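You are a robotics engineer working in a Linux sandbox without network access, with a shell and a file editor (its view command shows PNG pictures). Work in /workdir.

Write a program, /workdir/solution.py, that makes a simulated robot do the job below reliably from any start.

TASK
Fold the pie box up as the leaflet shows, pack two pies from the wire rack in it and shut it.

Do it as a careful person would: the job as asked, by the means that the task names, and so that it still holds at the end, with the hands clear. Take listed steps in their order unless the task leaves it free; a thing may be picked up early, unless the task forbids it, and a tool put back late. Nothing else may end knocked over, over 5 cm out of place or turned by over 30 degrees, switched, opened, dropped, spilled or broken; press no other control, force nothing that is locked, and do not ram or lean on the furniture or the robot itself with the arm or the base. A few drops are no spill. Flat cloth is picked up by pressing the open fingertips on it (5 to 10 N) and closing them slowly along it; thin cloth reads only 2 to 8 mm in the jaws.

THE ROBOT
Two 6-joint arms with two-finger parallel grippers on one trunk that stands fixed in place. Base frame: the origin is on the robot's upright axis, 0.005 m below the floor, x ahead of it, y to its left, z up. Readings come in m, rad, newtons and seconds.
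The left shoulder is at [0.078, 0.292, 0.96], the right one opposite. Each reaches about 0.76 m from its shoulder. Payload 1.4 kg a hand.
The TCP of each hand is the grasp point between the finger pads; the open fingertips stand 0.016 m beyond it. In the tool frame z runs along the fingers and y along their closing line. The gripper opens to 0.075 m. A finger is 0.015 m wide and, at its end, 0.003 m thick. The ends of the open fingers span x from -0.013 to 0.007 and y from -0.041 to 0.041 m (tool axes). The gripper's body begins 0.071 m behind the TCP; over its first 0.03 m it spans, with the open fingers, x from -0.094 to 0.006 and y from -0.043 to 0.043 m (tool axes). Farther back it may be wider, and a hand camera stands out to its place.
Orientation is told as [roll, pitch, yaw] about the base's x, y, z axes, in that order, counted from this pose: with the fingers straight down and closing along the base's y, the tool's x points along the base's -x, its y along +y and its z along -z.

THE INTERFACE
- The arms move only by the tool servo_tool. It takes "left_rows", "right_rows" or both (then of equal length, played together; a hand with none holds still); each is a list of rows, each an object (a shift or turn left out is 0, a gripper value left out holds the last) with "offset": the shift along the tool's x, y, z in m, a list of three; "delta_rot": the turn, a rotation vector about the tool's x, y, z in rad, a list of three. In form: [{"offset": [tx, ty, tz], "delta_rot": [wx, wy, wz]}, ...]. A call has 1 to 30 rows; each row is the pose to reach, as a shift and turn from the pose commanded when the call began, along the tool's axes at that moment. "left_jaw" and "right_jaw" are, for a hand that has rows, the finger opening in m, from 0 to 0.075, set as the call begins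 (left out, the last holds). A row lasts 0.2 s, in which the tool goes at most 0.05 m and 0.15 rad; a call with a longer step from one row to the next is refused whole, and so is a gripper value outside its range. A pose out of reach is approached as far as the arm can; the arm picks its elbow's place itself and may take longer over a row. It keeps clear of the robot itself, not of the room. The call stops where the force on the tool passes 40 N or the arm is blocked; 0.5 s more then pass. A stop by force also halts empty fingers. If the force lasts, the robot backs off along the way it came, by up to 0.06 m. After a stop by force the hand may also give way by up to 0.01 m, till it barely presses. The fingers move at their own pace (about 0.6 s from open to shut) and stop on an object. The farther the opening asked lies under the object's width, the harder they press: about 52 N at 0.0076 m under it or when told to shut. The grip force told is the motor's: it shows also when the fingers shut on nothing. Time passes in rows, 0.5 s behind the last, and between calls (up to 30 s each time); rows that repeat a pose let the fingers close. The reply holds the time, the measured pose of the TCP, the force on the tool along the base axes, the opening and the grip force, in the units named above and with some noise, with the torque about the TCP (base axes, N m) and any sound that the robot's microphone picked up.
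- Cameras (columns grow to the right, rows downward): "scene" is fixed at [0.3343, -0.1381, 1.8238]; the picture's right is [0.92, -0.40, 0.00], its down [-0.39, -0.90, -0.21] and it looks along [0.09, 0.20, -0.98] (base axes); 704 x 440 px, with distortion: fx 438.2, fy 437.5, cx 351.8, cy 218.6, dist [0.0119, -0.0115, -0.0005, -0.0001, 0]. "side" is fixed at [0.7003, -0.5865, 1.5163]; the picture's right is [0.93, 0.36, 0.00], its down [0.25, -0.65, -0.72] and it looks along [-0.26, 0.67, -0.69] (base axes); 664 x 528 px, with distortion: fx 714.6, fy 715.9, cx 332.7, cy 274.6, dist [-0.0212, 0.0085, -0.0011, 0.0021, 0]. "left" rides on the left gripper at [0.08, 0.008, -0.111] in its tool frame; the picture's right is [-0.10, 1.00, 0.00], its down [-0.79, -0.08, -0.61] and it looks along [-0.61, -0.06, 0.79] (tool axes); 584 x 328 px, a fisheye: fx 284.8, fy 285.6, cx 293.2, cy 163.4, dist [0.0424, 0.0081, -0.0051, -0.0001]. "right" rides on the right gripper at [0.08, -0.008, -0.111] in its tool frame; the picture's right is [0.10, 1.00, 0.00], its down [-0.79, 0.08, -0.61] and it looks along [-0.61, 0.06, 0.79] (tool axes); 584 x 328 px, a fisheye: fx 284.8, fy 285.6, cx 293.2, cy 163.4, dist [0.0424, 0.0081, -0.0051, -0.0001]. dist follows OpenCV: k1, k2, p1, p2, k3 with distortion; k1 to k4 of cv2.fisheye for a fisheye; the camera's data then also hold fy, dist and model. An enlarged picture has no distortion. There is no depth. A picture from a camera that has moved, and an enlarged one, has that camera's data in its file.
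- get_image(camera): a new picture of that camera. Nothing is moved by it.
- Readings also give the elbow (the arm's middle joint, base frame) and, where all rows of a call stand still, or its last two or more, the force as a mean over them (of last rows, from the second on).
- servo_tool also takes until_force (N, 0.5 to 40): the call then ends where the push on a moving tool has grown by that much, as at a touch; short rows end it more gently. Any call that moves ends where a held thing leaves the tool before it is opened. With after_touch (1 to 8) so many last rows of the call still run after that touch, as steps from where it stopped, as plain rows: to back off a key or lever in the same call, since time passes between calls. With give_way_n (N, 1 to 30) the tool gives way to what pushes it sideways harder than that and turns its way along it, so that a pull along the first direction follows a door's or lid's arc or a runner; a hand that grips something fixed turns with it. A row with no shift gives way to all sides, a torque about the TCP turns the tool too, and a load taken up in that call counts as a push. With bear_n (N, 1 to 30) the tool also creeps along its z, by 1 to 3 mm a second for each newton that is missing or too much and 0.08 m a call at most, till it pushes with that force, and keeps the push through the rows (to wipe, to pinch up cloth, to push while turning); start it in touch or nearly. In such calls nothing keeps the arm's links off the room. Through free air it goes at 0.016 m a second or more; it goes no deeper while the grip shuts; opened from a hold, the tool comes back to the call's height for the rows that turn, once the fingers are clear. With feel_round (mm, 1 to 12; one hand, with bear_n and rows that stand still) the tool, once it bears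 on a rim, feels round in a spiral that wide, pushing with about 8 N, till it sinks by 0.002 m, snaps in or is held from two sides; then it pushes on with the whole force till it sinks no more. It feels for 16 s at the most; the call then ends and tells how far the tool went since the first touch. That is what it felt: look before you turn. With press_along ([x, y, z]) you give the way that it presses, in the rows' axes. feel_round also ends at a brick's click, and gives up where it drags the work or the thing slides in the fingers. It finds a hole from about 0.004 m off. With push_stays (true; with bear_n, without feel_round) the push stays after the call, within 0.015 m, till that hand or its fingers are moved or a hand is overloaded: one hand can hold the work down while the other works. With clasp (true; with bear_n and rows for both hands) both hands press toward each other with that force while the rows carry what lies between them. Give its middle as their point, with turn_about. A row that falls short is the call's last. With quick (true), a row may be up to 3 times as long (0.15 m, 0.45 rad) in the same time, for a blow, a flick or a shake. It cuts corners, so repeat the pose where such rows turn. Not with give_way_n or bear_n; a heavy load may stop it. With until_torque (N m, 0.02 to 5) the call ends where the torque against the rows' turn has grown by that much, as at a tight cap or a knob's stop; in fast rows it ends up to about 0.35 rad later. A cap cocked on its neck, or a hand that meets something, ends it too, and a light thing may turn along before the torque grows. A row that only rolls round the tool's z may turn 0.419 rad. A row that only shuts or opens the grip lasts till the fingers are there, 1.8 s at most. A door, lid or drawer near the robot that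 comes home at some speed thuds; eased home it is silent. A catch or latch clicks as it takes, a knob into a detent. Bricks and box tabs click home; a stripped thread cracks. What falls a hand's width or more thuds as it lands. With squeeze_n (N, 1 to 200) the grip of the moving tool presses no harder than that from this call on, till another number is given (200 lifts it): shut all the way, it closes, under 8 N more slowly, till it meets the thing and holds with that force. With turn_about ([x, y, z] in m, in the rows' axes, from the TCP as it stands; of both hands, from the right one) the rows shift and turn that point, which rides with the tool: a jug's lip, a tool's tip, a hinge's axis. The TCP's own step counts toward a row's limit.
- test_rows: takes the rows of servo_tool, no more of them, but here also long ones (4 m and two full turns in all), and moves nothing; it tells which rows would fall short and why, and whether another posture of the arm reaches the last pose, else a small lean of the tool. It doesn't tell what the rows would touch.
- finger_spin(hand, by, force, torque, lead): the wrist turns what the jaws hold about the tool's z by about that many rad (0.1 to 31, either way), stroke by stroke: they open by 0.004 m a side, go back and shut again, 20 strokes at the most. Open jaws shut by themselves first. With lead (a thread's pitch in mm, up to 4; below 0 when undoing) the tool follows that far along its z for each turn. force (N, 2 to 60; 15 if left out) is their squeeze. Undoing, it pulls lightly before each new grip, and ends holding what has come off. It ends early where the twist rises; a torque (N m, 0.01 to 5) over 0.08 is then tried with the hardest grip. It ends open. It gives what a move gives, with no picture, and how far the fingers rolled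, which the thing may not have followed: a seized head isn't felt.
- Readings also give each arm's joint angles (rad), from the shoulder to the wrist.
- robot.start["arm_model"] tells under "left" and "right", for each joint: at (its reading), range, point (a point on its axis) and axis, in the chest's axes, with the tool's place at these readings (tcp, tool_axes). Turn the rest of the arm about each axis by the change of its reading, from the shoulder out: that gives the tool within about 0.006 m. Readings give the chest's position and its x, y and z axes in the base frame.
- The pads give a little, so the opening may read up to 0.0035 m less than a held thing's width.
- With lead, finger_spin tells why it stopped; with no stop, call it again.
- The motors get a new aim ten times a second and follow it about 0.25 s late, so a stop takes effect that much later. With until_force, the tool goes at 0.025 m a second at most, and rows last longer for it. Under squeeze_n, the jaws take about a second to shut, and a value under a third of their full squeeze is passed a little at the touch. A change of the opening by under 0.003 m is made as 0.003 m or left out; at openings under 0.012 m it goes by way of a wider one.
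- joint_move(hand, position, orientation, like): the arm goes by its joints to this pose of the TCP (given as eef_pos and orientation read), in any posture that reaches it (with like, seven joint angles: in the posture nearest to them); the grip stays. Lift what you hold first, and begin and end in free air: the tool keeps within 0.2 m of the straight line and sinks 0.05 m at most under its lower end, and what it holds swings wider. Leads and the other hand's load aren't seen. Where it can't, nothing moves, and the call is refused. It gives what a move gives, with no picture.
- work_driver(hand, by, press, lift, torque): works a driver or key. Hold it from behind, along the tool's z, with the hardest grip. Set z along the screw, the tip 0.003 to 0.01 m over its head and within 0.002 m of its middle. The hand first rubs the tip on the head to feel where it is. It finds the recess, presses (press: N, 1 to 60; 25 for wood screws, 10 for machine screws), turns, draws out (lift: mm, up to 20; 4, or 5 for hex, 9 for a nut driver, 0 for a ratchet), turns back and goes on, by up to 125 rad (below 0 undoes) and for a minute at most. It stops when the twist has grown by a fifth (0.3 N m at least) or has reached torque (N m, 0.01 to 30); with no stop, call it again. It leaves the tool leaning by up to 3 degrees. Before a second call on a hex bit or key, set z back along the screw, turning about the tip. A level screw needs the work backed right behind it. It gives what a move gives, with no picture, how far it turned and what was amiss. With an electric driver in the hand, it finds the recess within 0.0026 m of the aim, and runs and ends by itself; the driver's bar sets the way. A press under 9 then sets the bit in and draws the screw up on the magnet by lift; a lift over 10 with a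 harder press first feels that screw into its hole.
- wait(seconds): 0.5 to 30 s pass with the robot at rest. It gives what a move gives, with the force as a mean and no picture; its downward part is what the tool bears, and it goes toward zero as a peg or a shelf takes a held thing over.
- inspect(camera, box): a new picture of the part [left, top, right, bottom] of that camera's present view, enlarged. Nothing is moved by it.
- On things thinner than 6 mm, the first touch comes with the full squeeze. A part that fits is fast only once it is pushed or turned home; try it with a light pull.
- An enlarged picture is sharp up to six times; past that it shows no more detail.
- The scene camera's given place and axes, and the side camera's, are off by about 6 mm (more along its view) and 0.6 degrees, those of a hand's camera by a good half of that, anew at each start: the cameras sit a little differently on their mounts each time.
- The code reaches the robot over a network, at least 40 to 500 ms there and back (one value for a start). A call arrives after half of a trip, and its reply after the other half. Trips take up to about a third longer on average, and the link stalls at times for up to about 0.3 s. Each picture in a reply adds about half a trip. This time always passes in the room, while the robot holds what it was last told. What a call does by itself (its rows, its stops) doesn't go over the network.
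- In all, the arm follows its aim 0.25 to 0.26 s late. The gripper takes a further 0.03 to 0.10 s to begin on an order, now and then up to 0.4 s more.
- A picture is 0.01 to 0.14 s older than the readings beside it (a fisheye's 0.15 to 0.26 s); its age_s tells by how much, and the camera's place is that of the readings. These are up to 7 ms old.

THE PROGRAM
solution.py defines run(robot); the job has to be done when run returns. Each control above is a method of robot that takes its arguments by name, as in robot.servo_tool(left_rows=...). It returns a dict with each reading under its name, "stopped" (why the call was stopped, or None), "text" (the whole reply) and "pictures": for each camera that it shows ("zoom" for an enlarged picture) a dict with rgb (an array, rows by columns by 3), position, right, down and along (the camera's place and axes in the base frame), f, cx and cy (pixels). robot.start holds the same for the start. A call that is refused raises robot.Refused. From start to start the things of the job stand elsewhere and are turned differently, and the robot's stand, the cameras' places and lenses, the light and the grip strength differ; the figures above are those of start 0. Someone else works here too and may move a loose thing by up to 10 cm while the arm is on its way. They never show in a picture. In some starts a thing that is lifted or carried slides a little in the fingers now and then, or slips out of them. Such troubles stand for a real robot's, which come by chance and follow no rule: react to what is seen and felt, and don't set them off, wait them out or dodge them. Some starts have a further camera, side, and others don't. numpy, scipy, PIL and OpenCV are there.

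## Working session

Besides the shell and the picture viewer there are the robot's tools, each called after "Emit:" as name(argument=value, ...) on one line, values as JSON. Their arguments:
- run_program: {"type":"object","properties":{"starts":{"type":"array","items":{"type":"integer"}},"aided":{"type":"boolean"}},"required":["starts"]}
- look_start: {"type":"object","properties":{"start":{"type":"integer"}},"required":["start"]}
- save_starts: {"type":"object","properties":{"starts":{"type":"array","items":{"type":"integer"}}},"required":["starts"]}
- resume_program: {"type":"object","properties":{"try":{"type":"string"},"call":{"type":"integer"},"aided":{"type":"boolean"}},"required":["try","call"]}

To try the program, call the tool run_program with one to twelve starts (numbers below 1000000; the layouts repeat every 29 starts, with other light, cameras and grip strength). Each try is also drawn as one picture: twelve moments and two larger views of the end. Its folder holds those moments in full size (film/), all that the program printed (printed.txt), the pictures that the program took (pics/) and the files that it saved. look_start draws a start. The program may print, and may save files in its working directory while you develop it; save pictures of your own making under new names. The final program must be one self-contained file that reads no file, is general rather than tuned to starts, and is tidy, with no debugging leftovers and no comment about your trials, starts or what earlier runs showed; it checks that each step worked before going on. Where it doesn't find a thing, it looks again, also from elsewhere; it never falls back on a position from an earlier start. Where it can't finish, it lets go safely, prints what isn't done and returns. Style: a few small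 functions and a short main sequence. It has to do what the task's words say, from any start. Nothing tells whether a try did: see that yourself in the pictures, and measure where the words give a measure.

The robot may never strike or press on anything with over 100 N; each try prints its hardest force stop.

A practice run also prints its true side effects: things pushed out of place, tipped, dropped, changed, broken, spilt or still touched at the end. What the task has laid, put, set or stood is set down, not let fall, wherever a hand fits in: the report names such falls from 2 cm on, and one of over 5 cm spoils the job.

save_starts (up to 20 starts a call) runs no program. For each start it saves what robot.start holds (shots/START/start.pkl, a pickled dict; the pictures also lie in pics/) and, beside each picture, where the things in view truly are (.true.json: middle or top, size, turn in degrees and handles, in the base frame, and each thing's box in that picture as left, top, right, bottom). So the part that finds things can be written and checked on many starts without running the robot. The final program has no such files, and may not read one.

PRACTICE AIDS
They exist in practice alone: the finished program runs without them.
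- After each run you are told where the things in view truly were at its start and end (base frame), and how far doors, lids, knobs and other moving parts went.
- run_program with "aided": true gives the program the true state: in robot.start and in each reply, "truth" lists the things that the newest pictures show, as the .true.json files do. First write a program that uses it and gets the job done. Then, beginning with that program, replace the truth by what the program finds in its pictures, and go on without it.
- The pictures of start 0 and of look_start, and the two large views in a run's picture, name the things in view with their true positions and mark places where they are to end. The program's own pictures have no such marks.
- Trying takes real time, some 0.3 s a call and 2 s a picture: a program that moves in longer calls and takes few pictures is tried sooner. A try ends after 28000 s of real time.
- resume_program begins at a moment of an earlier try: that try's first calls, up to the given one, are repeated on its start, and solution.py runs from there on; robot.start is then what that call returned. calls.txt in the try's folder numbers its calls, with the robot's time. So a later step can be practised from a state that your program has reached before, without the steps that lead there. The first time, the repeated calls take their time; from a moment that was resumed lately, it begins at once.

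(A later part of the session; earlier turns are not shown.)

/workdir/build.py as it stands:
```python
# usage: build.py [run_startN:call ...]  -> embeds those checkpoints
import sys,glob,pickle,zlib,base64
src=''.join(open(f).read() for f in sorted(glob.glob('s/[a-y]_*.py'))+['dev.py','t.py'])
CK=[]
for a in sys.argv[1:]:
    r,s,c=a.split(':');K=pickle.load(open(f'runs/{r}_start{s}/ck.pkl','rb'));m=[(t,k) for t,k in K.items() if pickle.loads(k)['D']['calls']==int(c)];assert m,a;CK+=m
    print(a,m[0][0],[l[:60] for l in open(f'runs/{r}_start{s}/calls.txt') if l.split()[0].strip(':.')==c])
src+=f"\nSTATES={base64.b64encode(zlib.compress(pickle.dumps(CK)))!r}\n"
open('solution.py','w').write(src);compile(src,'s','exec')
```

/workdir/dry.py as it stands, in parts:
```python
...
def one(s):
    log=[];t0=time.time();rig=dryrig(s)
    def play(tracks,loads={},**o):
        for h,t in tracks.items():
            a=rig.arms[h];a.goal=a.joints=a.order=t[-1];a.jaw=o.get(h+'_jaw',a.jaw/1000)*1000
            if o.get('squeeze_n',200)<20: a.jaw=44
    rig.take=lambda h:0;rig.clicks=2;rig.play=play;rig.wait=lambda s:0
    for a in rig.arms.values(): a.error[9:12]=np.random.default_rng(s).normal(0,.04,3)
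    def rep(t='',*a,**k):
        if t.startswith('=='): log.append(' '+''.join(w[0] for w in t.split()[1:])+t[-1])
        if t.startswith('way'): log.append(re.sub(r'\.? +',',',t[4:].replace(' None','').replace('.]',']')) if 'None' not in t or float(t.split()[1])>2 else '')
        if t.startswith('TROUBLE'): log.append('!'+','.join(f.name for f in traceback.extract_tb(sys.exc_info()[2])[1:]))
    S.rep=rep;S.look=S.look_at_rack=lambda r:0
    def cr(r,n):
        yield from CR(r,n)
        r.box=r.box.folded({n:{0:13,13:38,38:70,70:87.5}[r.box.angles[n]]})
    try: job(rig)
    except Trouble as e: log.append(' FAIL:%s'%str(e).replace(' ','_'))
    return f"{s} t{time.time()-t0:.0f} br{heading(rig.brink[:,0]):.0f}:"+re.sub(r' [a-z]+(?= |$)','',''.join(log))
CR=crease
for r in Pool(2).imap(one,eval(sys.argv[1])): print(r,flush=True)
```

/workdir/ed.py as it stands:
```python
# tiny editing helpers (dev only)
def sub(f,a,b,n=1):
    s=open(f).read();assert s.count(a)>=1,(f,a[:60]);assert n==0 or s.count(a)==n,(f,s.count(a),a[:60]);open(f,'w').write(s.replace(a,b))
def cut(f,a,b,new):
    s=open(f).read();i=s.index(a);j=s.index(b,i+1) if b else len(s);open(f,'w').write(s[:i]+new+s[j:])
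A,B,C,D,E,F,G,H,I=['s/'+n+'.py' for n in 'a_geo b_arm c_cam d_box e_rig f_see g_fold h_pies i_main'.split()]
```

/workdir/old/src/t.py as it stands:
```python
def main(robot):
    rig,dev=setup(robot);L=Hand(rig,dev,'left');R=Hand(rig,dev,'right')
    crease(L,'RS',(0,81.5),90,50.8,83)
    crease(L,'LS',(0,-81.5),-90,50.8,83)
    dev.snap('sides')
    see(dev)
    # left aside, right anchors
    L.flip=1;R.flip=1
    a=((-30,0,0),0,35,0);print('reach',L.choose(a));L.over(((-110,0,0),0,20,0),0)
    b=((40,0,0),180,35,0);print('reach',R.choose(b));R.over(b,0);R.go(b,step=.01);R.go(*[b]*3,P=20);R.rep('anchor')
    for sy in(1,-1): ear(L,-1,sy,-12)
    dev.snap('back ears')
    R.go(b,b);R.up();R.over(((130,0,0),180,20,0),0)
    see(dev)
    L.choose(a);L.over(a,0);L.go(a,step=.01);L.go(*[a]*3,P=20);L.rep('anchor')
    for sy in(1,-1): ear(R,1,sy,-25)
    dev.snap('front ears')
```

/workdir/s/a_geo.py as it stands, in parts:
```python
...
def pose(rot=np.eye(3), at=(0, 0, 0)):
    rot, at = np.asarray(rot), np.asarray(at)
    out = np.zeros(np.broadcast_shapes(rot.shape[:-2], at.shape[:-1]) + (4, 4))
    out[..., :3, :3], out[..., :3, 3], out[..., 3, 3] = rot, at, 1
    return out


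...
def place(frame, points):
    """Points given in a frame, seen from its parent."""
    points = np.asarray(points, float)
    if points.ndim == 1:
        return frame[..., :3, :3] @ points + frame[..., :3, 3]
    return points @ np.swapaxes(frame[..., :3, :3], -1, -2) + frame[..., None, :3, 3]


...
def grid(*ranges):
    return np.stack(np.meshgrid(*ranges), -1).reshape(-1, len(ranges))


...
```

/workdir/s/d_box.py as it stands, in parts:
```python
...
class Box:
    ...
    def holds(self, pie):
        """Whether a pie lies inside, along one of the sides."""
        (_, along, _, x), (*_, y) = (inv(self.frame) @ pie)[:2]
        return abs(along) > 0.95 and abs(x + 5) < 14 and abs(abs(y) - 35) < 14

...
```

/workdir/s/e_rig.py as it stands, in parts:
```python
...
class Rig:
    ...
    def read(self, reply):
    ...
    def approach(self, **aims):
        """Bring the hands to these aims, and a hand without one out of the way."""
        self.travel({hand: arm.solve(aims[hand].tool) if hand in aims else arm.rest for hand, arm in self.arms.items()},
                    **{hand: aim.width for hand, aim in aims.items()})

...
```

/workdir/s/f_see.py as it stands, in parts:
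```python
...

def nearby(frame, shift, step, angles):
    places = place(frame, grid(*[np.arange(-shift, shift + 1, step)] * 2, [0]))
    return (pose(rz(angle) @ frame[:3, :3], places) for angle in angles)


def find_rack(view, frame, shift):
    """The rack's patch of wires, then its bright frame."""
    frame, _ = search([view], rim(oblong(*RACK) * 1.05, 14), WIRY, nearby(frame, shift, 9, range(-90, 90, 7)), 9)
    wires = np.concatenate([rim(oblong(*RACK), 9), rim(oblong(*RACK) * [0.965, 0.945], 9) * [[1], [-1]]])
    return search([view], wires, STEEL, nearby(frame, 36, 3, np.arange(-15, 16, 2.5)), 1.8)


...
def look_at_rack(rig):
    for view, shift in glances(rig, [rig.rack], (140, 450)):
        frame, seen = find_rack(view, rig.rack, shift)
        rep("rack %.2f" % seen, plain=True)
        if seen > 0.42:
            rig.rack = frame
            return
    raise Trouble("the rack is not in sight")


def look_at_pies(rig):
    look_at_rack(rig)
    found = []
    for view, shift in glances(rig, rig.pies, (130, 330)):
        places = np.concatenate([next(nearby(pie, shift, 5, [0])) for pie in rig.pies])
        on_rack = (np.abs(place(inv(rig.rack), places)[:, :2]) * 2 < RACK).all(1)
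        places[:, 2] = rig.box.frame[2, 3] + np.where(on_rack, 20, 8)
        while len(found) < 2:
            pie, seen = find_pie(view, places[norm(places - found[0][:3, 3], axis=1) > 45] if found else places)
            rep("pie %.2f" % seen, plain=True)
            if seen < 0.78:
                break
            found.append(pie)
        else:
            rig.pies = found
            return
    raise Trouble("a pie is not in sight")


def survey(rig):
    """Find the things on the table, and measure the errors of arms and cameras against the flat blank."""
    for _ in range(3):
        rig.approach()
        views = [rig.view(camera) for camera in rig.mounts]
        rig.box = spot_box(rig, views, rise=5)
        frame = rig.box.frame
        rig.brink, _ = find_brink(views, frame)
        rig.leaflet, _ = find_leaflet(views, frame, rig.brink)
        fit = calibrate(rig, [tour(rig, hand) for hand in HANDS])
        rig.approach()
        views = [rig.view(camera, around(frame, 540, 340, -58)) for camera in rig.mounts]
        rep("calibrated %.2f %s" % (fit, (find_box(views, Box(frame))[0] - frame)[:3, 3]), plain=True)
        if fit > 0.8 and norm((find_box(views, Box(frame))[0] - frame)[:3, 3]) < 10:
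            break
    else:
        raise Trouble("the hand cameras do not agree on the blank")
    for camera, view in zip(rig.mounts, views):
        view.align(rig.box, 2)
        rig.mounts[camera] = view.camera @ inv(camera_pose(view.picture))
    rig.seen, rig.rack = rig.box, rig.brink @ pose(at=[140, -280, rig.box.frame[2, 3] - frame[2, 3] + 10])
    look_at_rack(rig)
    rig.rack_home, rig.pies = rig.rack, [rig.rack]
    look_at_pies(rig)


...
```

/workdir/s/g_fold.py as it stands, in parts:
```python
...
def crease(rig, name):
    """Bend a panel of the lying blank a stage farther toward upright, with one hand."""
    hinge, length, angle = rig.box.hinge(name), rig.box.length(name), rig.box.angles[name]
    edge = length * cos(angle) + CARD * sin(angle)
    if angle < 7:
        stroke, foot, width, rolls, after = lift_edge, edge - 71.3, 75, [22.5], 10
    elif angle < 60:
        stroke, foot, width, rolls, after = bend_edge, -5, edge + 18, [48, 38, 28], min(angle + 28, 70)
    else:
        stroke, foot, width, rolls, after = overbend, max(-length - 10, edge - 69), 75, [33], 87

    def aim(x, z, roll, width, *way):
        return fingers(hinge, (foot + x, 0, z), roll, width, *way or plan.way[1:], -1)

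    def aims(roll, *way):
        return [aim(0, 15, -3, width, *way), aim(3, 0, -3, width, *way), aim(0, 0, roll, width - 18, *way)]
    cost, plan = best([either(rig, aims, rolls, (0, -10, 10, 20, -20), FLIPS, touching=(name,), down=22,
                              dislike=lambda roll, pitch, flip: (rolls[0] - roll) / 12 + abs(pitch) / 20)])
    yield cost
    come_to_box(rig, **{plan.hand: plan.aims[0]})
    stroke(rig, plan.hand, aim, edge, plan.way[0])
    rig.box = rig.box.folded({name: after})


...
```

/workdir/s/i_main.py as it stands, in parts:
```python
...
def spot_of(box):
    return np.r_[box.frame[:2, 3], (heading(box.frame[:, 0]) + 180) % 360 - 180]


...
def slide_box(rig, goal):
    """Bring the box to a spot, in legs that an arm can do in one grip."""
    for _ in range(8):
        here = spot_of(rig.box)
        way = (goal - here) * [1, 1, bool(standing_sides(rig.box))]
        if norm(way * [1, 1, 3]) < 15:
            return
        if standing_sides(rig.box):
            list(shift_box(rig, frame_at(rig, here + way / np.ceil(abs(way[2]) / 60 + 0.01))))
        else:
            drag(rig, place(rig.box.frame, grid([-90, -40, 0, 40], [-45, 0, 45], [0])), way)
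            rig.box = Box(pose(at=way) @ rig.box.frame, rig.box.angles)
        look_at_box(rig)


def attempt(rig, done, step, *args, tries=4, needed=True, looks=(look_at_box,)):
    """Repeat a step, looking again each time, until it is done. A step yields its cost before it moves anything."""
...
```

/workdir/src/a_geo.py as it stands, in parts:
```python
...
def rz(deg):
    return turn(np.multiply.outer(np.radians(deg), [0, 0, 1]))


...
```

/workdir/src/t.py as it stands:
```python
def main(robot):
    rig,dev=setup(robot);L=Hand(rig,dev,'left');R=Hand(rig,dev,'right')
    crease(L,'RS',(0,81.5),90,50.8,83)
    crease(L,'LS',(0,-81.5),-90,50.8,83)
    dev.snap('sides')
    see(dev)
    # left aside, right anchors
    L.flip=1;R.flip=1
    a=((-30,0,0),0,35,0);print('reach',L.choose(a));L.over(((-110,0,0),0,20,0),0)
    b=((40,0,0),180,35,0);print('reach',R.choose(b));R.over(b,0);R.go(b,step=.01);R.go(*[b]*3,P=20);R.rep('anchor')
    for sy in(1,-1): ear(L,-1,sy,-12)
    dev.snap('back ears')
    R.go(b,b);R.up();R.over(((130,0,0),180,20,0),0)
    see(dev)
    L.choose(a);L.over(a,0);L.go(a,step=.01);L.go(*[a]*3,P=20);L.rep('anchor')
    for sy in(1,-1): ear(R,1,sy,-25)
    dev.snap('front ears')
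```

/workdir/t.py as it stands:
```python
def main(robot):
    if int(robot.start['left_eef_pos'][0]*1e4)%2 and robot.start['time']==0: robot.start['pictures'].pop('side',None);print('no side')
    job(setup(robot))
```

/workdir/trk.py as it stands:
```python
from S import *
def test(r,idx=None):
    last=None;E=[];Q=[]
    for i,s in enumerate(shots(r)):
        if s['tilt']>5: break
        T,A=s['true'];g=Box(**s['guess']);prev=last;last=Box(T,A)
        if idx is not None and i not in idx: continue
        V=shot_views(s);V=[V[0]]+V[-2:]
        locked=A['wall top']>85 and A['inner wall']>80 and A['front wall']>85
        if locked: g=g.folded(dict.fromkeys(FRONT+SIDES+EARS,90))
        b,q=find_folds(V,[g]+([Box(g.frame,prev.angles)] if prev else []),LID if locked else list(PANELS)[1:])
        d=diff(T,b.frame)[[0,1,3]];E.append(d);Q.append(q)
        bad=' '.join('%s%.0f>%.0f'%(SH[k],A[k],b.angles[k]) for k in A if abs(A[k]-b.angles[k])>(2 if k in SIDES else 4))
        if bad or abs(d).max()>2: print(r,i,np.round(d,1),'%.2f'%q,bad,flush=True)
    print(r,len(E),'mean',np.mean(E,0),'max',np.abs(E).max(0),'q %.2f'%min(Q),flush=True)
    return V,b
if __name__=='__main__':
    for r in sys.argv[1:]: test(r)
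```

```bash
cd /workdir && python3 - <<'E'
from ed import *
sub(F,"pose(at=[140, -280,","pose(at=[250, -280,")
sub(F,"(140, 450)","(162, 450)")
cut(G,"    if angle < 7:","    def aim(x, z",'''    if angle < 7:
        stroke, foot, widths, rolls, after = lift_edge, edge - 71.3, (75, 60), [22.5], 10
    elif angle < 60:
        stroke, foot, widths, rolls, after = bend_edge, -5, (edge + 18, edge / 3), [48, 38, 28], min(angle + 24, 68)
    else:
        stroke, foot, widths, rolls, after = overbend, max(-length - 10, edge - 69), (75, 8), [33], 87

''')
sub(G,"return [aim(0, 15, -3, width, *way), aim(3, 0, -3, width, *way), aim(0, 0, roll, width - 18, *way)]","return [aim(0, z, -3, widths[0], *way) for z in (15, 0)] + [aim(0, 0, roll, width, *way) for width in widths]")
s=open('dry.py').read()
s=s.replace("S.look=S.look_at_rack=lambda r:0","S.look_at_box=S.look_at_pies=S.look_at_rack=lambda r:0;S.attempt.__kwdefaults__['looks']=();S.come_to_box=lambda r,**a:r.approach(**a);rig.view=lambda *a:0;rig.rack_home=rig.rack\n    S.find_pie=lambda v,P:(min(rig.pies,key=lambda p:norm(p[:3,3]-P.mean(0))),1)\n    def pr(r):\n        P,R=list(r.pies),r.rack;yield from PR(r);r.pies=[p if r.box.holds(p) else r.rack@inv(R)@p for p in P]\n    S.pull_rack=pr")
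s=s.replace("CR=crease","PR=pull_rack").replace("''.join(w[0] for w in t.split()[1:])+t[-1]","t[3:7]+''.join(w[0].upper() for w in re.findall('[a-z]+',t[t.index('('):]))").replace("r' [a-z]+(?= |$)'","r' [a-zA-Z_]+(?= |$)'")
s=s.replace("for f in traceback.extract_tb(sys.exc_info()[2])[1:]))","for f in traceback.extract_tb(sys.exc_info()[2])[1:])+str(spot_of(rig.box).round()))")
open('dry.py','w').write(s)
E
python3 dry.py "[7,9]" | cut -c1-600
```

```text
multiprocessing.pool.RemoteTraceback: 
"""
Traceback (most recent call last):
  File "/workdir/dry.py", line 26, in one
    try: job(rig)
         ~~~^^^^^
  File "/workdir/s/i_main.py", line 135, in job
    stage(rig)
    ~~~~~^^^^^
  File "/workdir/s/i_main.py", line 124, in pack_pies
    attempt(rig, lambda: len(loose_pies(rig)) <= left, pack_pie, looks=looks)
    ~~~~~~~^^^^^^^^^^^^^^^^^^^^^^^^^^^^^^^^^^^^^^^^^^^^^^^^^^^^^^^^^^^^^^^^^^
  File "/workdir/s/i_main.py", line 75, in attempt
    list(step(rig, *args))
    ~~~~^^^^^^^^^^^^^^^^^^
  File "/workdir/s/h_pies.py", line 61, in pack_pie
    found, seen = find_pie(rig.view(hand), next(nearby(pie, 30, 5, [0])))
                  ~~~~~~~~^^^^^^^^^^^^^^^^^^^^^^^^^^^^^^^^^^^^^^^^^^^^^^^
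  File "/workdir/dry.py", line 19, in <lambda>
    S.find_pie=lambda v,P:(min(rig.pies,key=lambda p:norm(p[:3,3]-P.mean(0))),1)
                           ~~~^^^^^^^^^^^^^^^^^^^^^^^^^^^^^^^^^^^^^^^^^^^^^^^
  File "/workdir/dry.py", line 19, in <lambda>
    S.find_pie=lambda v,P:(min(rig.pies,key=lambda p:norm(p[:3,3]-P.mean(0))),1)
                                                          ~~~~~~~^~~~~~~~~~
ValueError: operands could not be broadcast together with shapes (3,) (4,4) 
"""

The above exception was the direct cause of the following exception:

Traceback (most recent call last):
  File "/workdir/dry.py", line 30, in <module>
    for r in Pool(2).imap(one,eval(sys.argv[1])): print(r,flush=True)
             ~~~~~~~~~~~~^^^^^^^^^^^^^^^^^^^^^^^
ValueError: operands could not be broadcast together with shapes (3,) (4,4) 
```

```bash
cd /workdir && python3 - <<'E'
from ed import *
cut(F,"def nearby(","def find_rack(",'''def patch(frame, shift, step=5):
    return place(frame, grid(*[np.arange(-shift, shift + 1, step)] * 2, [0]))


def nearby(frame, shift, step, angles):
    return (pose(rz(angle) @ frame[:3, :3], patch(frame, shift, step)) for angle in angles)


''')
sub(F,"next(nearby(pie, shift, 5, [0]))","patch(pie, shift)")
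sub(H,"next(nearby(pie, 30, 5, [0]))","patch(pie, 30)")
E
python3 dry.py "[7,9]" 2>&1 | tail -5 | cut -c1-600
```

```text
7 t87 br41: foldRFE1.7,[385,110,-85] foldLW1.5,[435,30,-85] foldRW1.6,[360,110,-73] foldRW1.0,[385,110,-61] fold1.5,[385,150,-85] (
9 t83 br-4: tip_BW1.3,[385,150,-97] foldLW1.4,[435,30,-85] foldRW0.4,[410,30,-73] fold1.5,[385,150,-85]
```

```bash
cd /workdir && python3 - <<'E'
from ed import *
sub(I,"np.ceil(abs(way[2]) / 60 + 0.01)","np.ceil(norm(way / [190, 190, 65]))")
E
python3 build.py
```

```text
(no output)
```

Emit:
run_program(starts=[12,31,34,42,53,55], aided=true)

```text
start 12: the program ran to its end; ended at 279 s after 157 calls; force stops 0; side effects: none; picture: runs/065_start12/film.png
truly, at the start (base frame, m): pie box middle [0.376, 0.159, 0.727], turned 4.0 degrees; pie middle [0.391, -0.166, 0.755], turned -136.0 degrees; pie box inside top [0.376, 0.16, 0.729], turned 4.0 degrees; pie middle [0.458, -0.11, 0.754], turned -143.0 degrees; wire rack middle [0.425, -0.138, 0.734], turned 130.0 degrees; pie box left side middle [0.269, 0.152, 0.727], turned to 0.0 degrees (shut 90.0, open 0.0); pie box inner wall middle [0.386, 0.007, 0.727], turned to -0.0 degrees (shut 90.0, open 0.0); pie box left back ear middle [0.263, 0.246, 0.727], turned to 0.0 degrees (shut 90.0, open 0.0); pie box wall top middle [0.384, 0.035, 0.727], turned to -0.0 degrees (shut 90.0, open 0.0); pie box left front ear middle [0.275, 0.057, 0.727], turned to -0.0 degrees (shut 90.0, open 0.0); pie box back wall middle [0.37, 0.253, 0.727], turned to -0.0 degrees (shut 90.0, open 0.0); pie box front wall middle [0.382, 0.064, 0.727], turned to -0.0 degrees (shut 90.0, open 0.0); pie box left lid wing middle [0.268, 0.339, 0.727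], turned to 0.0 degrees (shut 90.0, open 0.0); pie box right side middle [0.483, 0.165, 0.727], turned to -0.0 degrees (shut 90.0, open 0.0); pie box lid middle [0.364, 0.342, 0.727], turned to -0.0 degrees (shut 90.0, open 0.0); pie box right back ear middle [0.477, 0.259, 0.727], turned to 0.0 degrees (shut 90.0, open 0.0)
truly, at the end (base frame, m): pie box middle [0.376, 0.159, 0.727], turned 4.0 degrees; pie middle [0.391, -0.166, 0.755], turned -136.0 degrees; pie box inside top [0.376, 0.16, 0.729], turned 4.0 degrees; pie middle [0.458, -0.11, 0.754], turned -143.0 degrees; pie box lid flap middle [0.359, 0.427, 0.727], turned to 0.0 degrees (shut 90.0, open 0.0); pie box left lid wing middle [0.268, 0.339, 0.727], turned to 0.0 degrees (shut 90.0, open 0.0); pie box lid middle [0.364, 0.342, 0.727], turned to -0.0 degrees (shut 90.0, open 0.0); napkin middle [0.502, -0.395, 0.747], its own corners [[0.451, -0.422, 0.728], [0.522, -0.484, 0.732], [0.566, -0.444, 0.73], [0.491, -0.267, 0.728]], 28% lying open; pie box left back ear middle [0.263, 0.246, 0.727], turned to 0.0 degrees (shut 90.0, open 0.0); pie box right lid wing middle [0.46, 0.352, 0.727], turned to 0.0 degrees (shut 90.0, open 0.0); pie box back wall middle [0.37, 0.253, 0.727], turned to -0.0 degrees (shut 90.0, open 0.0); wire rack middle [0.425, -0.138, 0.734], turned 130.0 degrees; pie box left side middle [0.269, 0.152, 0.727], turned to 0.0 degrees (shut 90.0, open 0.0); pie box right back ear middle [0.477, 0.259, 0.727], turned to 0.0 degrees (shut 90.0, open 0.0)
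truly, parts that move: pie box left side turns from 90 (shut) to 0 (open) degrees: 0 at the start, 0 to 0 on the way, 0 at the end; pie box inner wall turns from 90 (shut) to 0 (open) degrees: -0 at the start, -0 to -0 on the way, -0 at the end; pie box left back ear turns from 90 (shut) to 0 (open) degrees: 0 at the start, 0 to 0 on the way, 0 at the end; pie box wall top turns from 90 (shut) to 0 (open) degrees: -0 at the start, -0 to -0 on the way, -0 at the end; pie box left front ear turns from 90 (shut) to 0 (open) degrees: -0 at the start, -0 to -0 on the way, -0 at the end; pie box back wall turns from 90 (shut) to 0 (open) degrees: -0 at the start, -0 to -0 on the way, -0 at the end; pie box front wall turns from 90 (shut) to 0 (open) degrees: -0 at the start, -0 to -0 on the way, -0 at the end; pie box left lid wing turns from 90 (shut) to 0 (open) degrees: 0 at the start, 0 to 0 on the way, 0 at the end

start 31: the program ran to its end; ended at 308 s after 157 calls; force stops 0; side effects: none; picture: runs/065_start31/film.png
truly, at the start (base frame, m): pie box middle [0.491, 0.314, 0.735], turned 47.0 degrees; pie middle [0.712, 0.156, 0.762], turned -70.0 degrees; pie box inside top [0.489, 0.315, 0.737], turned 47.0 degrees; pie middle [0.746, 0.075, 0.763], turned -63.0 degrees; pie box left back ear middle [0.349, 0.301, 0.735], turned to 0.0 degrees (shut 90.0, open 0.0); pie box left lid wing middle [0.288, 0.372, 0.735], turned to 0.0 degrees (shut 90.0, open 0.0); pie box back wall middle [0.422, 0.379, 0.735], turned to -0.0 degrees (shut 90.0, open 0.0); pie box lid middle [0.356, 0.44, 0.735], turned to 0.0 degrees (shut 90.0, open 0.0); pie box left side middle [0.417, 0.236, 0.735], turned to 0.0 degrees (shut 90.0, open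 0.0); pie box lid flap middle [0.295, 0.499, 0.735], turned to 0.0 degrees (shut 90.0, open 0.0); pie box right lid wing middle [0.42, 0.513, 0.735], turned to 0.0 degrees (shut 90.0, open 0.0); pie box right back ear middle [0.495, 0.457, 0.735], turned to 0.0 degrees (shut 90.0, open 0.0); pie box left front ear middle [0.487, 0.171, 0.735], turned to -0.0 degrees (shut 90.0, open 0.0); pie box right side middle [0.564, 0.392, 0.735], turned to -0.0 degrees (shut 90.0, open 0.0); pie box front wall middle [0.56, 0.249, 0.735], turned to -0.0 degrees (shut 90.0, open 0.0); pie box wall top middle [0.581, 0.23, 0.735], turned to -0.0 degrees (shut 90.0, open 0.0)
truly, at the end (base frame, m): pie box middle [0.491, 0.314, 0.735], turned 47.0 degrees; pie middle [0.712, 0.156, 0.762], turned -70.0 degrees; pie box inside top [0.489, 0.315, 0.737], turned 47.0 degrees; pie middle [0.746, 0.075, 0.763], turned -63.0 degrees; pie box lid flap middle [0.295, 0.499, 0.735], turned to 0.0 degrees (shut 90.0, open 0.0); pie box left lid wing middle [0.288, 0.372, 0.735], turned to 0.0 degrees (shut 90.0, open 0.0); pie box lid middle [0.356, 0.44, 0.735], turned to 0.0 degrees (shut 90.0, open 0.0); pie box right lid wing middle [0.42, 0.513, 0.735], turned to 0.0 degrees (shut 90.0, open 0.0); pie box back wall middle [0.422, 0.379, 0.735], turned to -0.0 degrees (shut 90.0, open 0.0); pie box left back ear middle [0.349, 0.301, 0.735], turned to 0.0 degrees (shut 90.0, open 0.0); teal t-shirt middle [-0.065, 0.637, 0.757], its own corners (two of the hem, then the upper outer ends) [[-0.1, 0.553, 0.736], [-0.011, 0.577, 0.749], [0.039, 0.633, 0.745], [-0.168, 0.667, 0.735]], the middle of its top edge [0.023, 0.706, 0.748], 24% lying open; pie box right back ear middle [0.495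, 0.457, 0.735], turned to 0.0 degrees (shut 90.0, open 0.0); pie box left side middle [0.417, 0.236, 0.735], turned to 0.0 degrees (shut 90.0, open 0.0); pie box right side middle [0.564, 0.392, 0.735], turned to -0.0 degrees (shut 90.0, open 0.0)
truly, parts that move: pie box left back ear turns from 90 (shut) to 0 (open) degrees: 0 at the start, 0 to 0 on the way, 0 at the end; pie box left lid wing turns from 90 (shut) to 0 (open) degrees: 0 at the start, 0 to 0 on the way, 0 at the end; pie box back wall turns from 90 (shut) to 0 (open) degrees: -0 at the start, -0 to -0 on the way, -0 at the end; pie box lid turns from 90 (shut) to 0 (open) degrees: 0 at the start, 0 to 0 on the way, 0 at the end; pie box left side turns from 90 (shut) to 0 (open) degrees: 0 at the start, 0 to 0 on the way, 0 at the end; pie box lid flap turns from 90 (shut) to 0 (open) degrees: 0 at the start, 0 to 0 on the way, 0 at the end; pie box right lid wing turns from 90 (shut) to 0 (open) degrees: 0 at the start, 0 to 0 on the way, 0 at the end; pie box right back ear turns from 90 (shut) to 0 (open) degrees: 0 at the start, 0 to 0 on the way, 0 at the end

start 34: the program ran to its end; ended at 301 s after 161 calls; force stops 0; side effects: none; picture: runs/065_start34/film.png
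truly, at the start (base frame, m): pie box middle [0.43, 0.155, 0.727], turned 32.0 degrees; pie middle [0.702, -0.114, 0.755], turned 11.0 degrees; pie box inside top [0.429, 0.156, 0.729], turned 32.0 degrees; pie middle [0.614, -0.125, 0.754], turned 4.0 degrees; pie box back wall middle [0.38, 0.235, 0.727], turned to -0.0 degrees (shut 90.0, open 0.0); pie box left back ear middle [0.29, 0.178, 0.727], turned to 0.0 degrees (shut 90.0, open 0.0); pie box lid middle [0.333, 0.311, 0.727], turned to 0.0 degrees (shut 90.0, open 0.0); pie box left lid wing middle [0.25, 0.263, 0.727], turned to 0.0 degrees (shut 90.0, open 0.0); pie box left side middle [0.339, 0.098, 0.727], turned to 0.0 degrees (shut 90.0, open 0.0); pie box right back ear middle [0.471, 0.291, 0.727], turned to 0.0 degrees (shut 90.0, open 0.0); pie box right lid wing middle [0.413, 0.365, 0.727], turned to 0.0 degrees (shut 90.0, open 0.0); pie box lid flap middle [0.288, 0.383, 0.727], turned to 0.0 degrees (shut 90.0, open 0.0); pie box right side middle [0.521, 0.212, 0.727], turned to -0.0 degrees (shut 90.0, open 0.0); pie box front wall middle [0.48, 0.074, 0.727], turned to -0.0 degrees (shut 90.0, open 0.0); pie box left front ear middle [0.39, 0.018, 0.727], turned to -0.0 degrees (shut 90.0, open 0.0); pie box wall top middle [0.496, 0.05, 0.727], turned to -0.0 degrees (shut 90.0, open 0.0)
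truly, at the end (base frame, m): pie box middle [0.43, 0.155, 0.727], turned 32.0 degrees; pie middle [0.702, -0.114, 0.755], turned 11.0 degrees; pie box inside top [0.429, 0.156, 0.729], turned 32.0 degrees; pie middle [0.614, -0.125, 0.754], turned 4.0 degrees; pie box lid flap middle [0.288, 0.383, 0.727], turned to 0.0 degrees (shut 90.0, open 0.0); teal t-shirt middle [0.057, 0.653, 0.749], its own corners (two of the hem, then the upper outer ends) [[0.006, 0.577, 0.727], [0.097, 0.583, 0.741], [0.157, 0.627, 0.737], [-0.038, 0.702, 0.727]], the middle of its top edge [0.157, 0.703, 0.74], 24% lying open; pie box lid middle [0.333, 0.311, 0.727], turned to 0.0 degrees (shut 90.0, open 0.0); pie box right lid wing middle [0.413, 0.365, 0.727], turned to 0.0 degrees (shut 90.0, open 0.0); pie box left lid wing middle [0.25, 0.263, 0.727], turned to 0.0 degrees (shut 90.0, open 0.0); pie box back wall middle [0.38, 0.235, 0.727], turned to -0.0 degrees (shut 90.0, open 0.0); pie box right back ear middle [0.471, 0.291, 0.727], turned to 0.0 degrees (shut 90.0, open 0.0); pie box left back ear middle [0.29, 0.178, 0.727], turned to 0.0 degrees (shut 90.0, open 0.0)
truly, parts that move: pie box back wall turns from 90 (shut) to 0 (open) degrees: -0 at the start, -0 to -0 on the way, -0 at the end; pie box left back ear turns from 90 (shut) to 0 (open) degrees: 0 at the start, 0 to 0 on the way, 0 at the end; pie box lid turns from 90 (shut) to 0 (open) degrees: 0 at the start, 0 to 0 on the way, 0 at the end; pie box left lid wing turns from 90 (shut) to 0 (open) degrees: 0 at the start, 0 to 0 on the way, 0 at the end; pie box left side turns from 90 (shut) to 0 (open) degrees: 0 at the start, 0 to 0 on the way, 0 at the end; pie box right back ear turns from 90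 (shut) to 0 (open) degrees: 0 at the start, 0 to 0 on the way, 0 at the end; pie box right lid wing turns from 90 (shut) to 0 (open) degrees: 0 at the start, 0 to 0 on the way, 0 at the end; pie box lid flap turns from 90 (shut) to 0 (open) degrees: 0 at the start, 0 to 0 on the way, 0 at the end

start 42: the program ran to its end; ended at 340 s after 179 calls; force stops 0; side effects: none; picture: runs/065_start42/film.png
truly, at the start (base frame, m): pie box middle [0.443, 0.043, 0.729], turned 8.0 degrees; pie middle [0.692, -0.088, 0.755], turned 53.0 degrees; pie box inside top [0.443, 0.045, 0.73], turned 8.0 degrees; pie middle [0.634, -0.154, 0.755], turned 46.0 degrees; pie box left front ear middle [0.349, -0.065, 0.729], turned to -0.0 degrees (shut 90.0, open 0.0); pie box left back ear middle [0.324, 0.123, 0.729], turned to 0.0 degrees (shut 90.0, open 0.0); pie box left lid wing middle [0.323, 0.216, 0.729], turned to 0.0 degrees (shut 90.0, open 0.0); pie box left side middle [0.337, 0.029, 0.729], turned to 0.0 degrees (shut 90.0, open 0.0); pie box back wall middle [0.43, 0.137, 0.729], turned to -0.0 degrees (shut 90.0, open 0.0); pie box inner wall middle [0.463, -0.107, 0.729], turned to -0.0 degrees (shut 90.0, open 0.0); pie box wall top middle [0.459, -0.079, 0.729], turned to -0.0 degrees (shut 90.0, open 0.0); pie box front wall middle [0.455, -0.05, 0.729], turned to -0.0 degrees (shut 90.0, open 0.0); pie box lid middle [0.418, 0.226, 0.729], turned to -0.0 degrees (shut 90.0, open 0.0); pie box lid flap middle [0.407, 0.31, 0.729], turned to 0.0 degrees (shut 90.0, open 0.0); pie box right back ear middle [0.536, 0.151, 0.729], turned to 0.0 degrees (shut 90.0, open 0.0); pie box right lid wing middle [0.513, 0.242, 0.729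], turned to 0.0 degrees (shut 90.0, open 0.0)
truly, at the end (base frame, m): pie box middle [0.443, 0.043, 0.729], turned 8.0 degrees; pie middle [0.692, -0.088, 0.755], turned 53.0 degrees; pie box inside top [0.443, 0.045, 0.73], turned 8.0 degrees; pie middle [0.634, -0.154, 0.755], turned 46.0 degrees; teal t-shirt middle [0.06, 0.566, 0.75], its own corners (two of the hem, then the upper outer ends) [[0.004, 0.494, 0.729], [0.096, 0.493, 0.742], [0.159, 0.533, 0.738], [-0.031, 0.622, 0.728]], the middle of its top edge [0.164, 0.608, 0.741], 24% lying open; pie box lid flap middle [0.407, 0.31, 0.729], turned to 0.0 degrees (shut 90.0, open 0.0); pie box left lid wing middle [0.323, 0.216, 0.729], turned to 0.0 degrees (shut 90.0, open 0.0); pie box lid middle [0.418, 0.226, 0.729], turned to -0.0 degrees (shut 90.0, open 0.0)
truly, parts that move: pie box left front ear turns from 90 (shut) to 0 (open) degrees: -0 at the start, -0 to -0 on the way, -0 at the end; pie box left back ear turns from 90 (shut) to 0 (open) degrees: 0 at the start, 0 to 0 on the way, 0 at the end; pie box left lid wing turns from 90 (shut) to 0 (open) degrees: 0 at the start, 0 to 0 on the way, 0 at the end; pie box left side turns from 90 (shut) to 0 (open) degrees: 0 at the start, 0 to 0 on the way, 0 at the end; pie box back wall turns from 90 (shut) to 0 (open) degrees: -0 at the start, -0 to -0 on the way, -0 at the end; pie box inner wall turns from 90 (shut) to 0 (open) degrees: -0 at the start, -0 to -0 on the way, -0 at the end; pie box wall top turns from 90 (shut) to 0 (open) degrees: -0 at the start, -0 to -0 on the way, -0 at the end; pie box front wall turns from 90 (shut) to 0 (open) degrees: -0 at the start, -0 to -0 on the way, -0 at the end

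start 53: the program ran to its end; ended at 295 s after 171 calls; force stops 0; side effects: none; picture: runs/065_start53/film.png
truly, at the start (base frame, m): pie box middle [0.451, 0.182, 0.739], turned 50.0 degrees; pie middle [0.612, -0.008, 0.765], turned -171.0 degrees; pie box inside top [0.45, 0.183, 0.741], turned 50.0 degrees; pie middle [0.7, -0.001, 0.765], turned -178.0 degrees; pie box back wall middle [0.378, 0.243, 0.739], turned to -0.0 degrees (shut 90.0, open 0.0); pie box lid middle [0.31, 0.3, 0.739], turned to -0.0 degrees (shut 90.0, open 0.0); pie box left back ear middle [0.31, 0.16, 0.739], turned to 0.0 degrees (shut 90.0, open 0.0); pie box right back ear middle [0.448, 0.324, 0.739], turned to 0.0 degrees (shut 90.0, open 0.0); pie box left lid wing middle [0.246, 0.229, 0.739], turned to 0.0 degrees (shut 90.0, open 0.0); pie box right lid wing middle [0.37, 0.376, 0.739], turned to 0.0 degrees (shut 90.0, open 0.0); pie box left side middle [0.382, 0.1, 0.739], turned to 0.0 degrees (shut 90.0, open 0.0); pie box right side middle [0.52, 0.263, 0.739], turned to -0.0 degrees (shut 90.0, open 0.0); pie box lid flap middle [0.245, 0.355, 0.739], turned to 0.0 degrees (shut 90.0, open 0.0); pie box front wall middle [0.523, 0.12, 0.739], turned to -0.0 degrees (shut 90.0, open 0.0); pie box left front ear middle [0.455, 0.038, 0.739], turned to -0.0 degrees (shut 90.0, open 0.0); pie box right front ear middle [0.592, 0.202, 0.739], turned to -0.0 degrees (shut 90.0, open 0.0)
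truly, at the end (base frame, m): pie box middle [0.451, 0.182, 0.739], turned 50.0 degrees; pie middle [0.612, -0.008, 0.765], turned -171.0 degrees; pie box inside top [0.45, 0.183, 0.741], turned 50.0 degrees; pie middle [0.7, -0.001, 0.765], turned -178.0 degrees; pie box lid flap middle [0.245, 0.355, 0.739], turned to 0.0 degrees (shut 90.0, open 0.0); pie box right lid wing middle [0.37, 0.376, 0.739], turned to 0.0 degrees (shut 90.0, open 0.0); pie box lid middle [0.31, 0.3, 0.739], turned to -0.0 degrees (shut 90.0, open 0.0); box leaflet middle [0.53, 0.515, 0.87], turned -39.0 degrees; teal t-shirt middle [-0.036, 0.632, 0.761], its own corners (two of the hem, then the upper outer ends) [[-0.074, 0.55, 0.739], [0.015, 0.57, 0.753], [0.067, 0.624, 0.749], [-0.138, 0.665, 0.739]], the middle of its top edge [0.054, 0.698, 0.752], 24% lying open; pie box left lid wing middle [0.246, 0.229, 0.739], turned to 0.0 degrees (shut 90.0, open 0.0); pie box right back ear middle [0.448, 0.324, 0.739], turned to 0.0 degrees (shut 90.0, open 0.0); pie box back wall middle [0.378, 0.243, 0.739], turned to -0.0 degrees (shut 90.0, open 0.0); pie box left back ear middle [0.31, 0.16, 0.739], turned to 0.0 degrees (shut 90.0, open 0.0)
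truly, parts that move: pie box back wall turns from 90 (shut) to 0 (open) degrees: -0 at the start, -0 to -0 on the way, -0 at the end; pie box lid turns from 90 (shut) to 0 (open) degrees: -0 at the start, -0 to -0 on the way, -0 at the end; pie box left back ear turns from 90 (shut) to 0 (open) degrees: 0 at the start, 0 to 0 on the way, 0 at the end; pie box right back ear turns from 90 (shut) to 0 (open) degrees: 0 at the start, 0 to 0 on the way, 0 at the end; pie box left lid wing turns from 90 (shut) to 0 (open) degrees: 0 at the start, 0 to 0 on the way, 0 at the end; pie box right lid wing turns from 90 (shut) to 0 (open) degrees: 0 at the start, 0 to 0 on the way, 0 at the end; pie box left side turns from 90 (shut) to 0 (open) degrees: 0 at the start, 0 to 0 on the way, 0 at the end; pie box right side turns from 90 (shut) to 0 (open) degrees: -0 at the start, -0 to -0 on the way, -0 at the end

start 55: the program ran to its end; ended at 288 s after 159 calls; force stops 0; side effects: none; picture: runs/065_start55/film.png
truly, at the start (base frame, m): pie box middle [0.339, 0.125, 0.738], turned 23.0 degrees; pie middle [0.609, -0.05, 0.765], turned 25.0 degrees; pie box inside top [0.338, 0.127, 0.74], turned 23.0 degrees; pie middle [0.526, -0.082, 0.765], turned 18.0 degrees; pie box back wall middle [0.302, 0.212, 0.738], turned to -0.0 degrees (shut 90.0, open 0.0); pie box left side middle [0.24, 0.083, 0.738], turned to 0.0 degrees (shut 90.0, open 0.0); pie box left back ear middle [0.204, 0.17, 0.738], turned to 0.0 degrees (shut 90.0, open 0.0); pie box front wall middle [0.376, 0.038, 0.738], turned to -0.0 degrees (shut 90.0, open 0.0); pie box right side middle [0.438, 0.167, 0.738], turned to -0.0 degrees (shut 90.0, open 0.0);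 pie box right back ear middle [0.4, 0.254, 0.738], turned to 0.0 degrees (shut 90.0, open 0.0); pie box lid middle [0.267, 0.295, 0.738], turned to 0.0 degrees (shut 90.0, open 0.0); pie box left front ear middle [0.278, -0.004, 0.738], turned to -0.0 degrees (shut 90.0, open 0.0); pie box wall top middle [0.387, 0.012, 0.738], turned to -0.0 degrees (shut 90.0, open 0.0); pie box left lid wing middle [0.177, 0.26, 0.738], turned to 0.0 degrees (shut 90.0, open 0.0); pie box right front ear middle [0.475, 0.08, 0.738], turned to -0.0 degrees (shut 90.0, open 0.0); pie box right lid wing middle [0.354, 0.335, 0.738], turned to 0.0 degrees (shut 90.0, open 0.0)
truly, at the end (base frame, m): pie box middle [0.339, 0.125, 0.738], turned 23.0 degrees; pie middle [0.609, -0.05, 0.765], turned 25.0 degrees; pie box inside top [0.338, 0.127, 0.74], turned 23.0 degrees; pie middle [0.526, -0.082, 0.765], turned 18.0 degrees; pie box lid flap middle [0.233, 0.373, 0.738], turned to 0.0 degrees (shut 90.0, open 0.0); pie box lid middle [0.267, 0.295, 0.738], turned to 0.0 degrees (shut 90.0, open 0.0); pie box right lid wing middle [0.354, 0.335, 0.738], turned to 0.0 degrees (shut 90.0, open 0.0); pie box left lid wing middle [0.177, 0.26, 0.738], turned to 0.0 degrees (shut 90.0, open 0.0); teal t-shirt middle [-0.038, 0.643, 0.76], its own corners (two of the hem, then the upper outer ends) [[-0.088, 0.567, 0.739], [0.003, 0.574, 0.752], [0.063, 0.618, 0.748], [-0.134, 0.692, 0.738]], the middle of its top edge [0.062, 0.694, 0.751], 24% lying open; box leaflet middle [0.526, 0.421, 0.87], turned -39.0 degrees; pie box back wall middle [0.302, 0.212, 0.738], turned to -0.0 degrees (shut 90.0, open 0.0); pie box right back ear middle [0.4, 0.254, 0.738], turned to 0.0 degrees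 (shut 90.0, open 0.0); pie box left back ear middle [0.204, 0.17, 0.738], turned to 0.0 degrees (shut 90.0, open 0.0)
truly, parts that move: pie box back wall turns from 90 (shut) to 0 (open) degrees: -0 at the start, -0 to -0 on the way, -0 at the end; pie box left side turns from 90 (shut) to 0 (open) degrees: 0 at the start, 0 to 0 on the way, 0 at the end; pie box left back ear turns from 90 (shut) to 0 (open) degrees: 0 at the start, 0 to 0 on the way, 0 at the end; pie box front wall turns from 90 (shut) to 0 (open) degrees: -0 at the start, -0 to -0 on the way, -0 at the end; pie box right side turns from 90 (shut) to 0 (open) degrees: -0 at the start, -0 to -0 on the way, -0 at the end; pie box right back ear turns from 90 (shut) to 0 (open) degrees: 0 at the start, 0 to 0 on the way, 0 at the end; pie box lid turns from 90 (shut) to 0 (open) degrees: 0 at the start, 0 to 0 on the way, 0 at the end; pie box left front ear turns from 90 (shut) to 0 (open) degrees: -0 at the start, -0 to -0 on the way, -0 at the end
```

```bash
cd /workdir && grep -h -A12 EXC runs/065_start*/log.txt | head -80; cat lg.sh; wc -l s/*.py dev.py t.py
```

```text
EXC PicklingError("Can't pickle <class '<run_path>.Box'>: import of module '<run_path>' failed") [('run', 1687), ('main', 1693), ('setup', 1678), ('look_at_box', 1672), ('checkpoint', 1662)]
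END [('325 -6 28', 1), ('273 64 27', 1)] LS0 RS-0 LF-0 LB0 RB0 FW-0 WT-0 IW-0 BW-0 LID-0 LW0 FL0 RW0 RF-0
--
EXC PicklingError("Can't pickle <class '<run_path>.Box'>: import of module '<run_path>' failed") [('run', 1687), ('main', 1693), ('setup', 1678), ('look_at_box', 1672), ('checkpoint', 1662)]
END [('269 36 27', 1), ('350 0 28', 1)] LS0 RS-0 LF-0 LB0 RB0 FW-0 WT-0 BW-0 LID0 FL0 LW0 RW0 RF-0 IW-0
--
EXC PicklingError("Can't pickle <class '<run_path>.Box'>: import of module '<run_path>' failed") [('run', 1687), ('main', 1693), ('setup', 1678), ('look_at_box', 1672), ('checkpoint', 1662)]
END [('372 89 28', 1), ('335 9 27', 1)] LS0 RS-0 LF-0 LB0 RB0 FW-0 WT-0 BW-0 LID0 FL0 LW0 RW0 RF-0 IW-0
--
EXC PicklingError("Can't pickle <class '<run_path>.Box'>: import of module '<run_path>' failed") [('run', 1687), ('main', 1693), ('setup', 1678), ('look_at_box', 1672), ('checkpoint', 1662)]
END [('164 230 26', 0), ('221 163 26', 0)] LS0 LF-0 LB0 RB0 FW-0 WT-0 IW-0 BW-0 LID-0 FL0 LW0 RW0 RS-0 RF-0
--
EXC Trouble('a pie is not in sight') [('run', 1687), ('main', 1693), ('setup', 1676), ('survey', 953), ('look_at_pies', 927)]
END [('245 -41 26', 0), ('308 21 26', 0)] LS0 RS-0 LF-0 RF-0 LB0 RB0 FW-0 BW-0 LID-0 FL0 LW0 RW0 WT-0 IW-0
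--
EXC PicklingError("Can't pickle <class '<run_path>.Box'>: import of module '<run_path>' failed") [('run', 1687), ('main', 1693), ('setup', 1678), ('look_at_box', 1672), ('checkpoint', 1662)]
END [('266 181 27', 0), ('264 92 27', 0)] LS0 RS-0 LF-0 RF-0 LB0 RB0 FW-0 WT-0 BW-0 LID0 LW0 RW0 FL0 IW-0
# usage: lg.sh RUN START [from-regex]
f=runs/$1_start$2/log.txt
awk -v p="${3:-.}" '$0~p{f=1} f' $f | grep -v '^force\|^over\|^way.*None' | sed 's/ \[0 0 0\] -\?0\/0 |/ |/; s/-0\//0\//; s/| |/|/; s/the commanded pose is now the measured.*//; s/\.0,/,/g' | cut -c1-${W:-150} | awk '/^==/{printf "\n%s ",$0;next}{printf "%s; ",$0}'; echo
  110 s/a_geo.py
  160 s/b_arm.py
   32 s/c_cam.py
  134 s/d_box.py
  245 s/e_rig.py
  356 s/f_see.py
  347 s/g_fold.py
   80 s/h_pies.py
  135 s/i_main.py
   91 dev.py
    3 t.py
 1693 total
```

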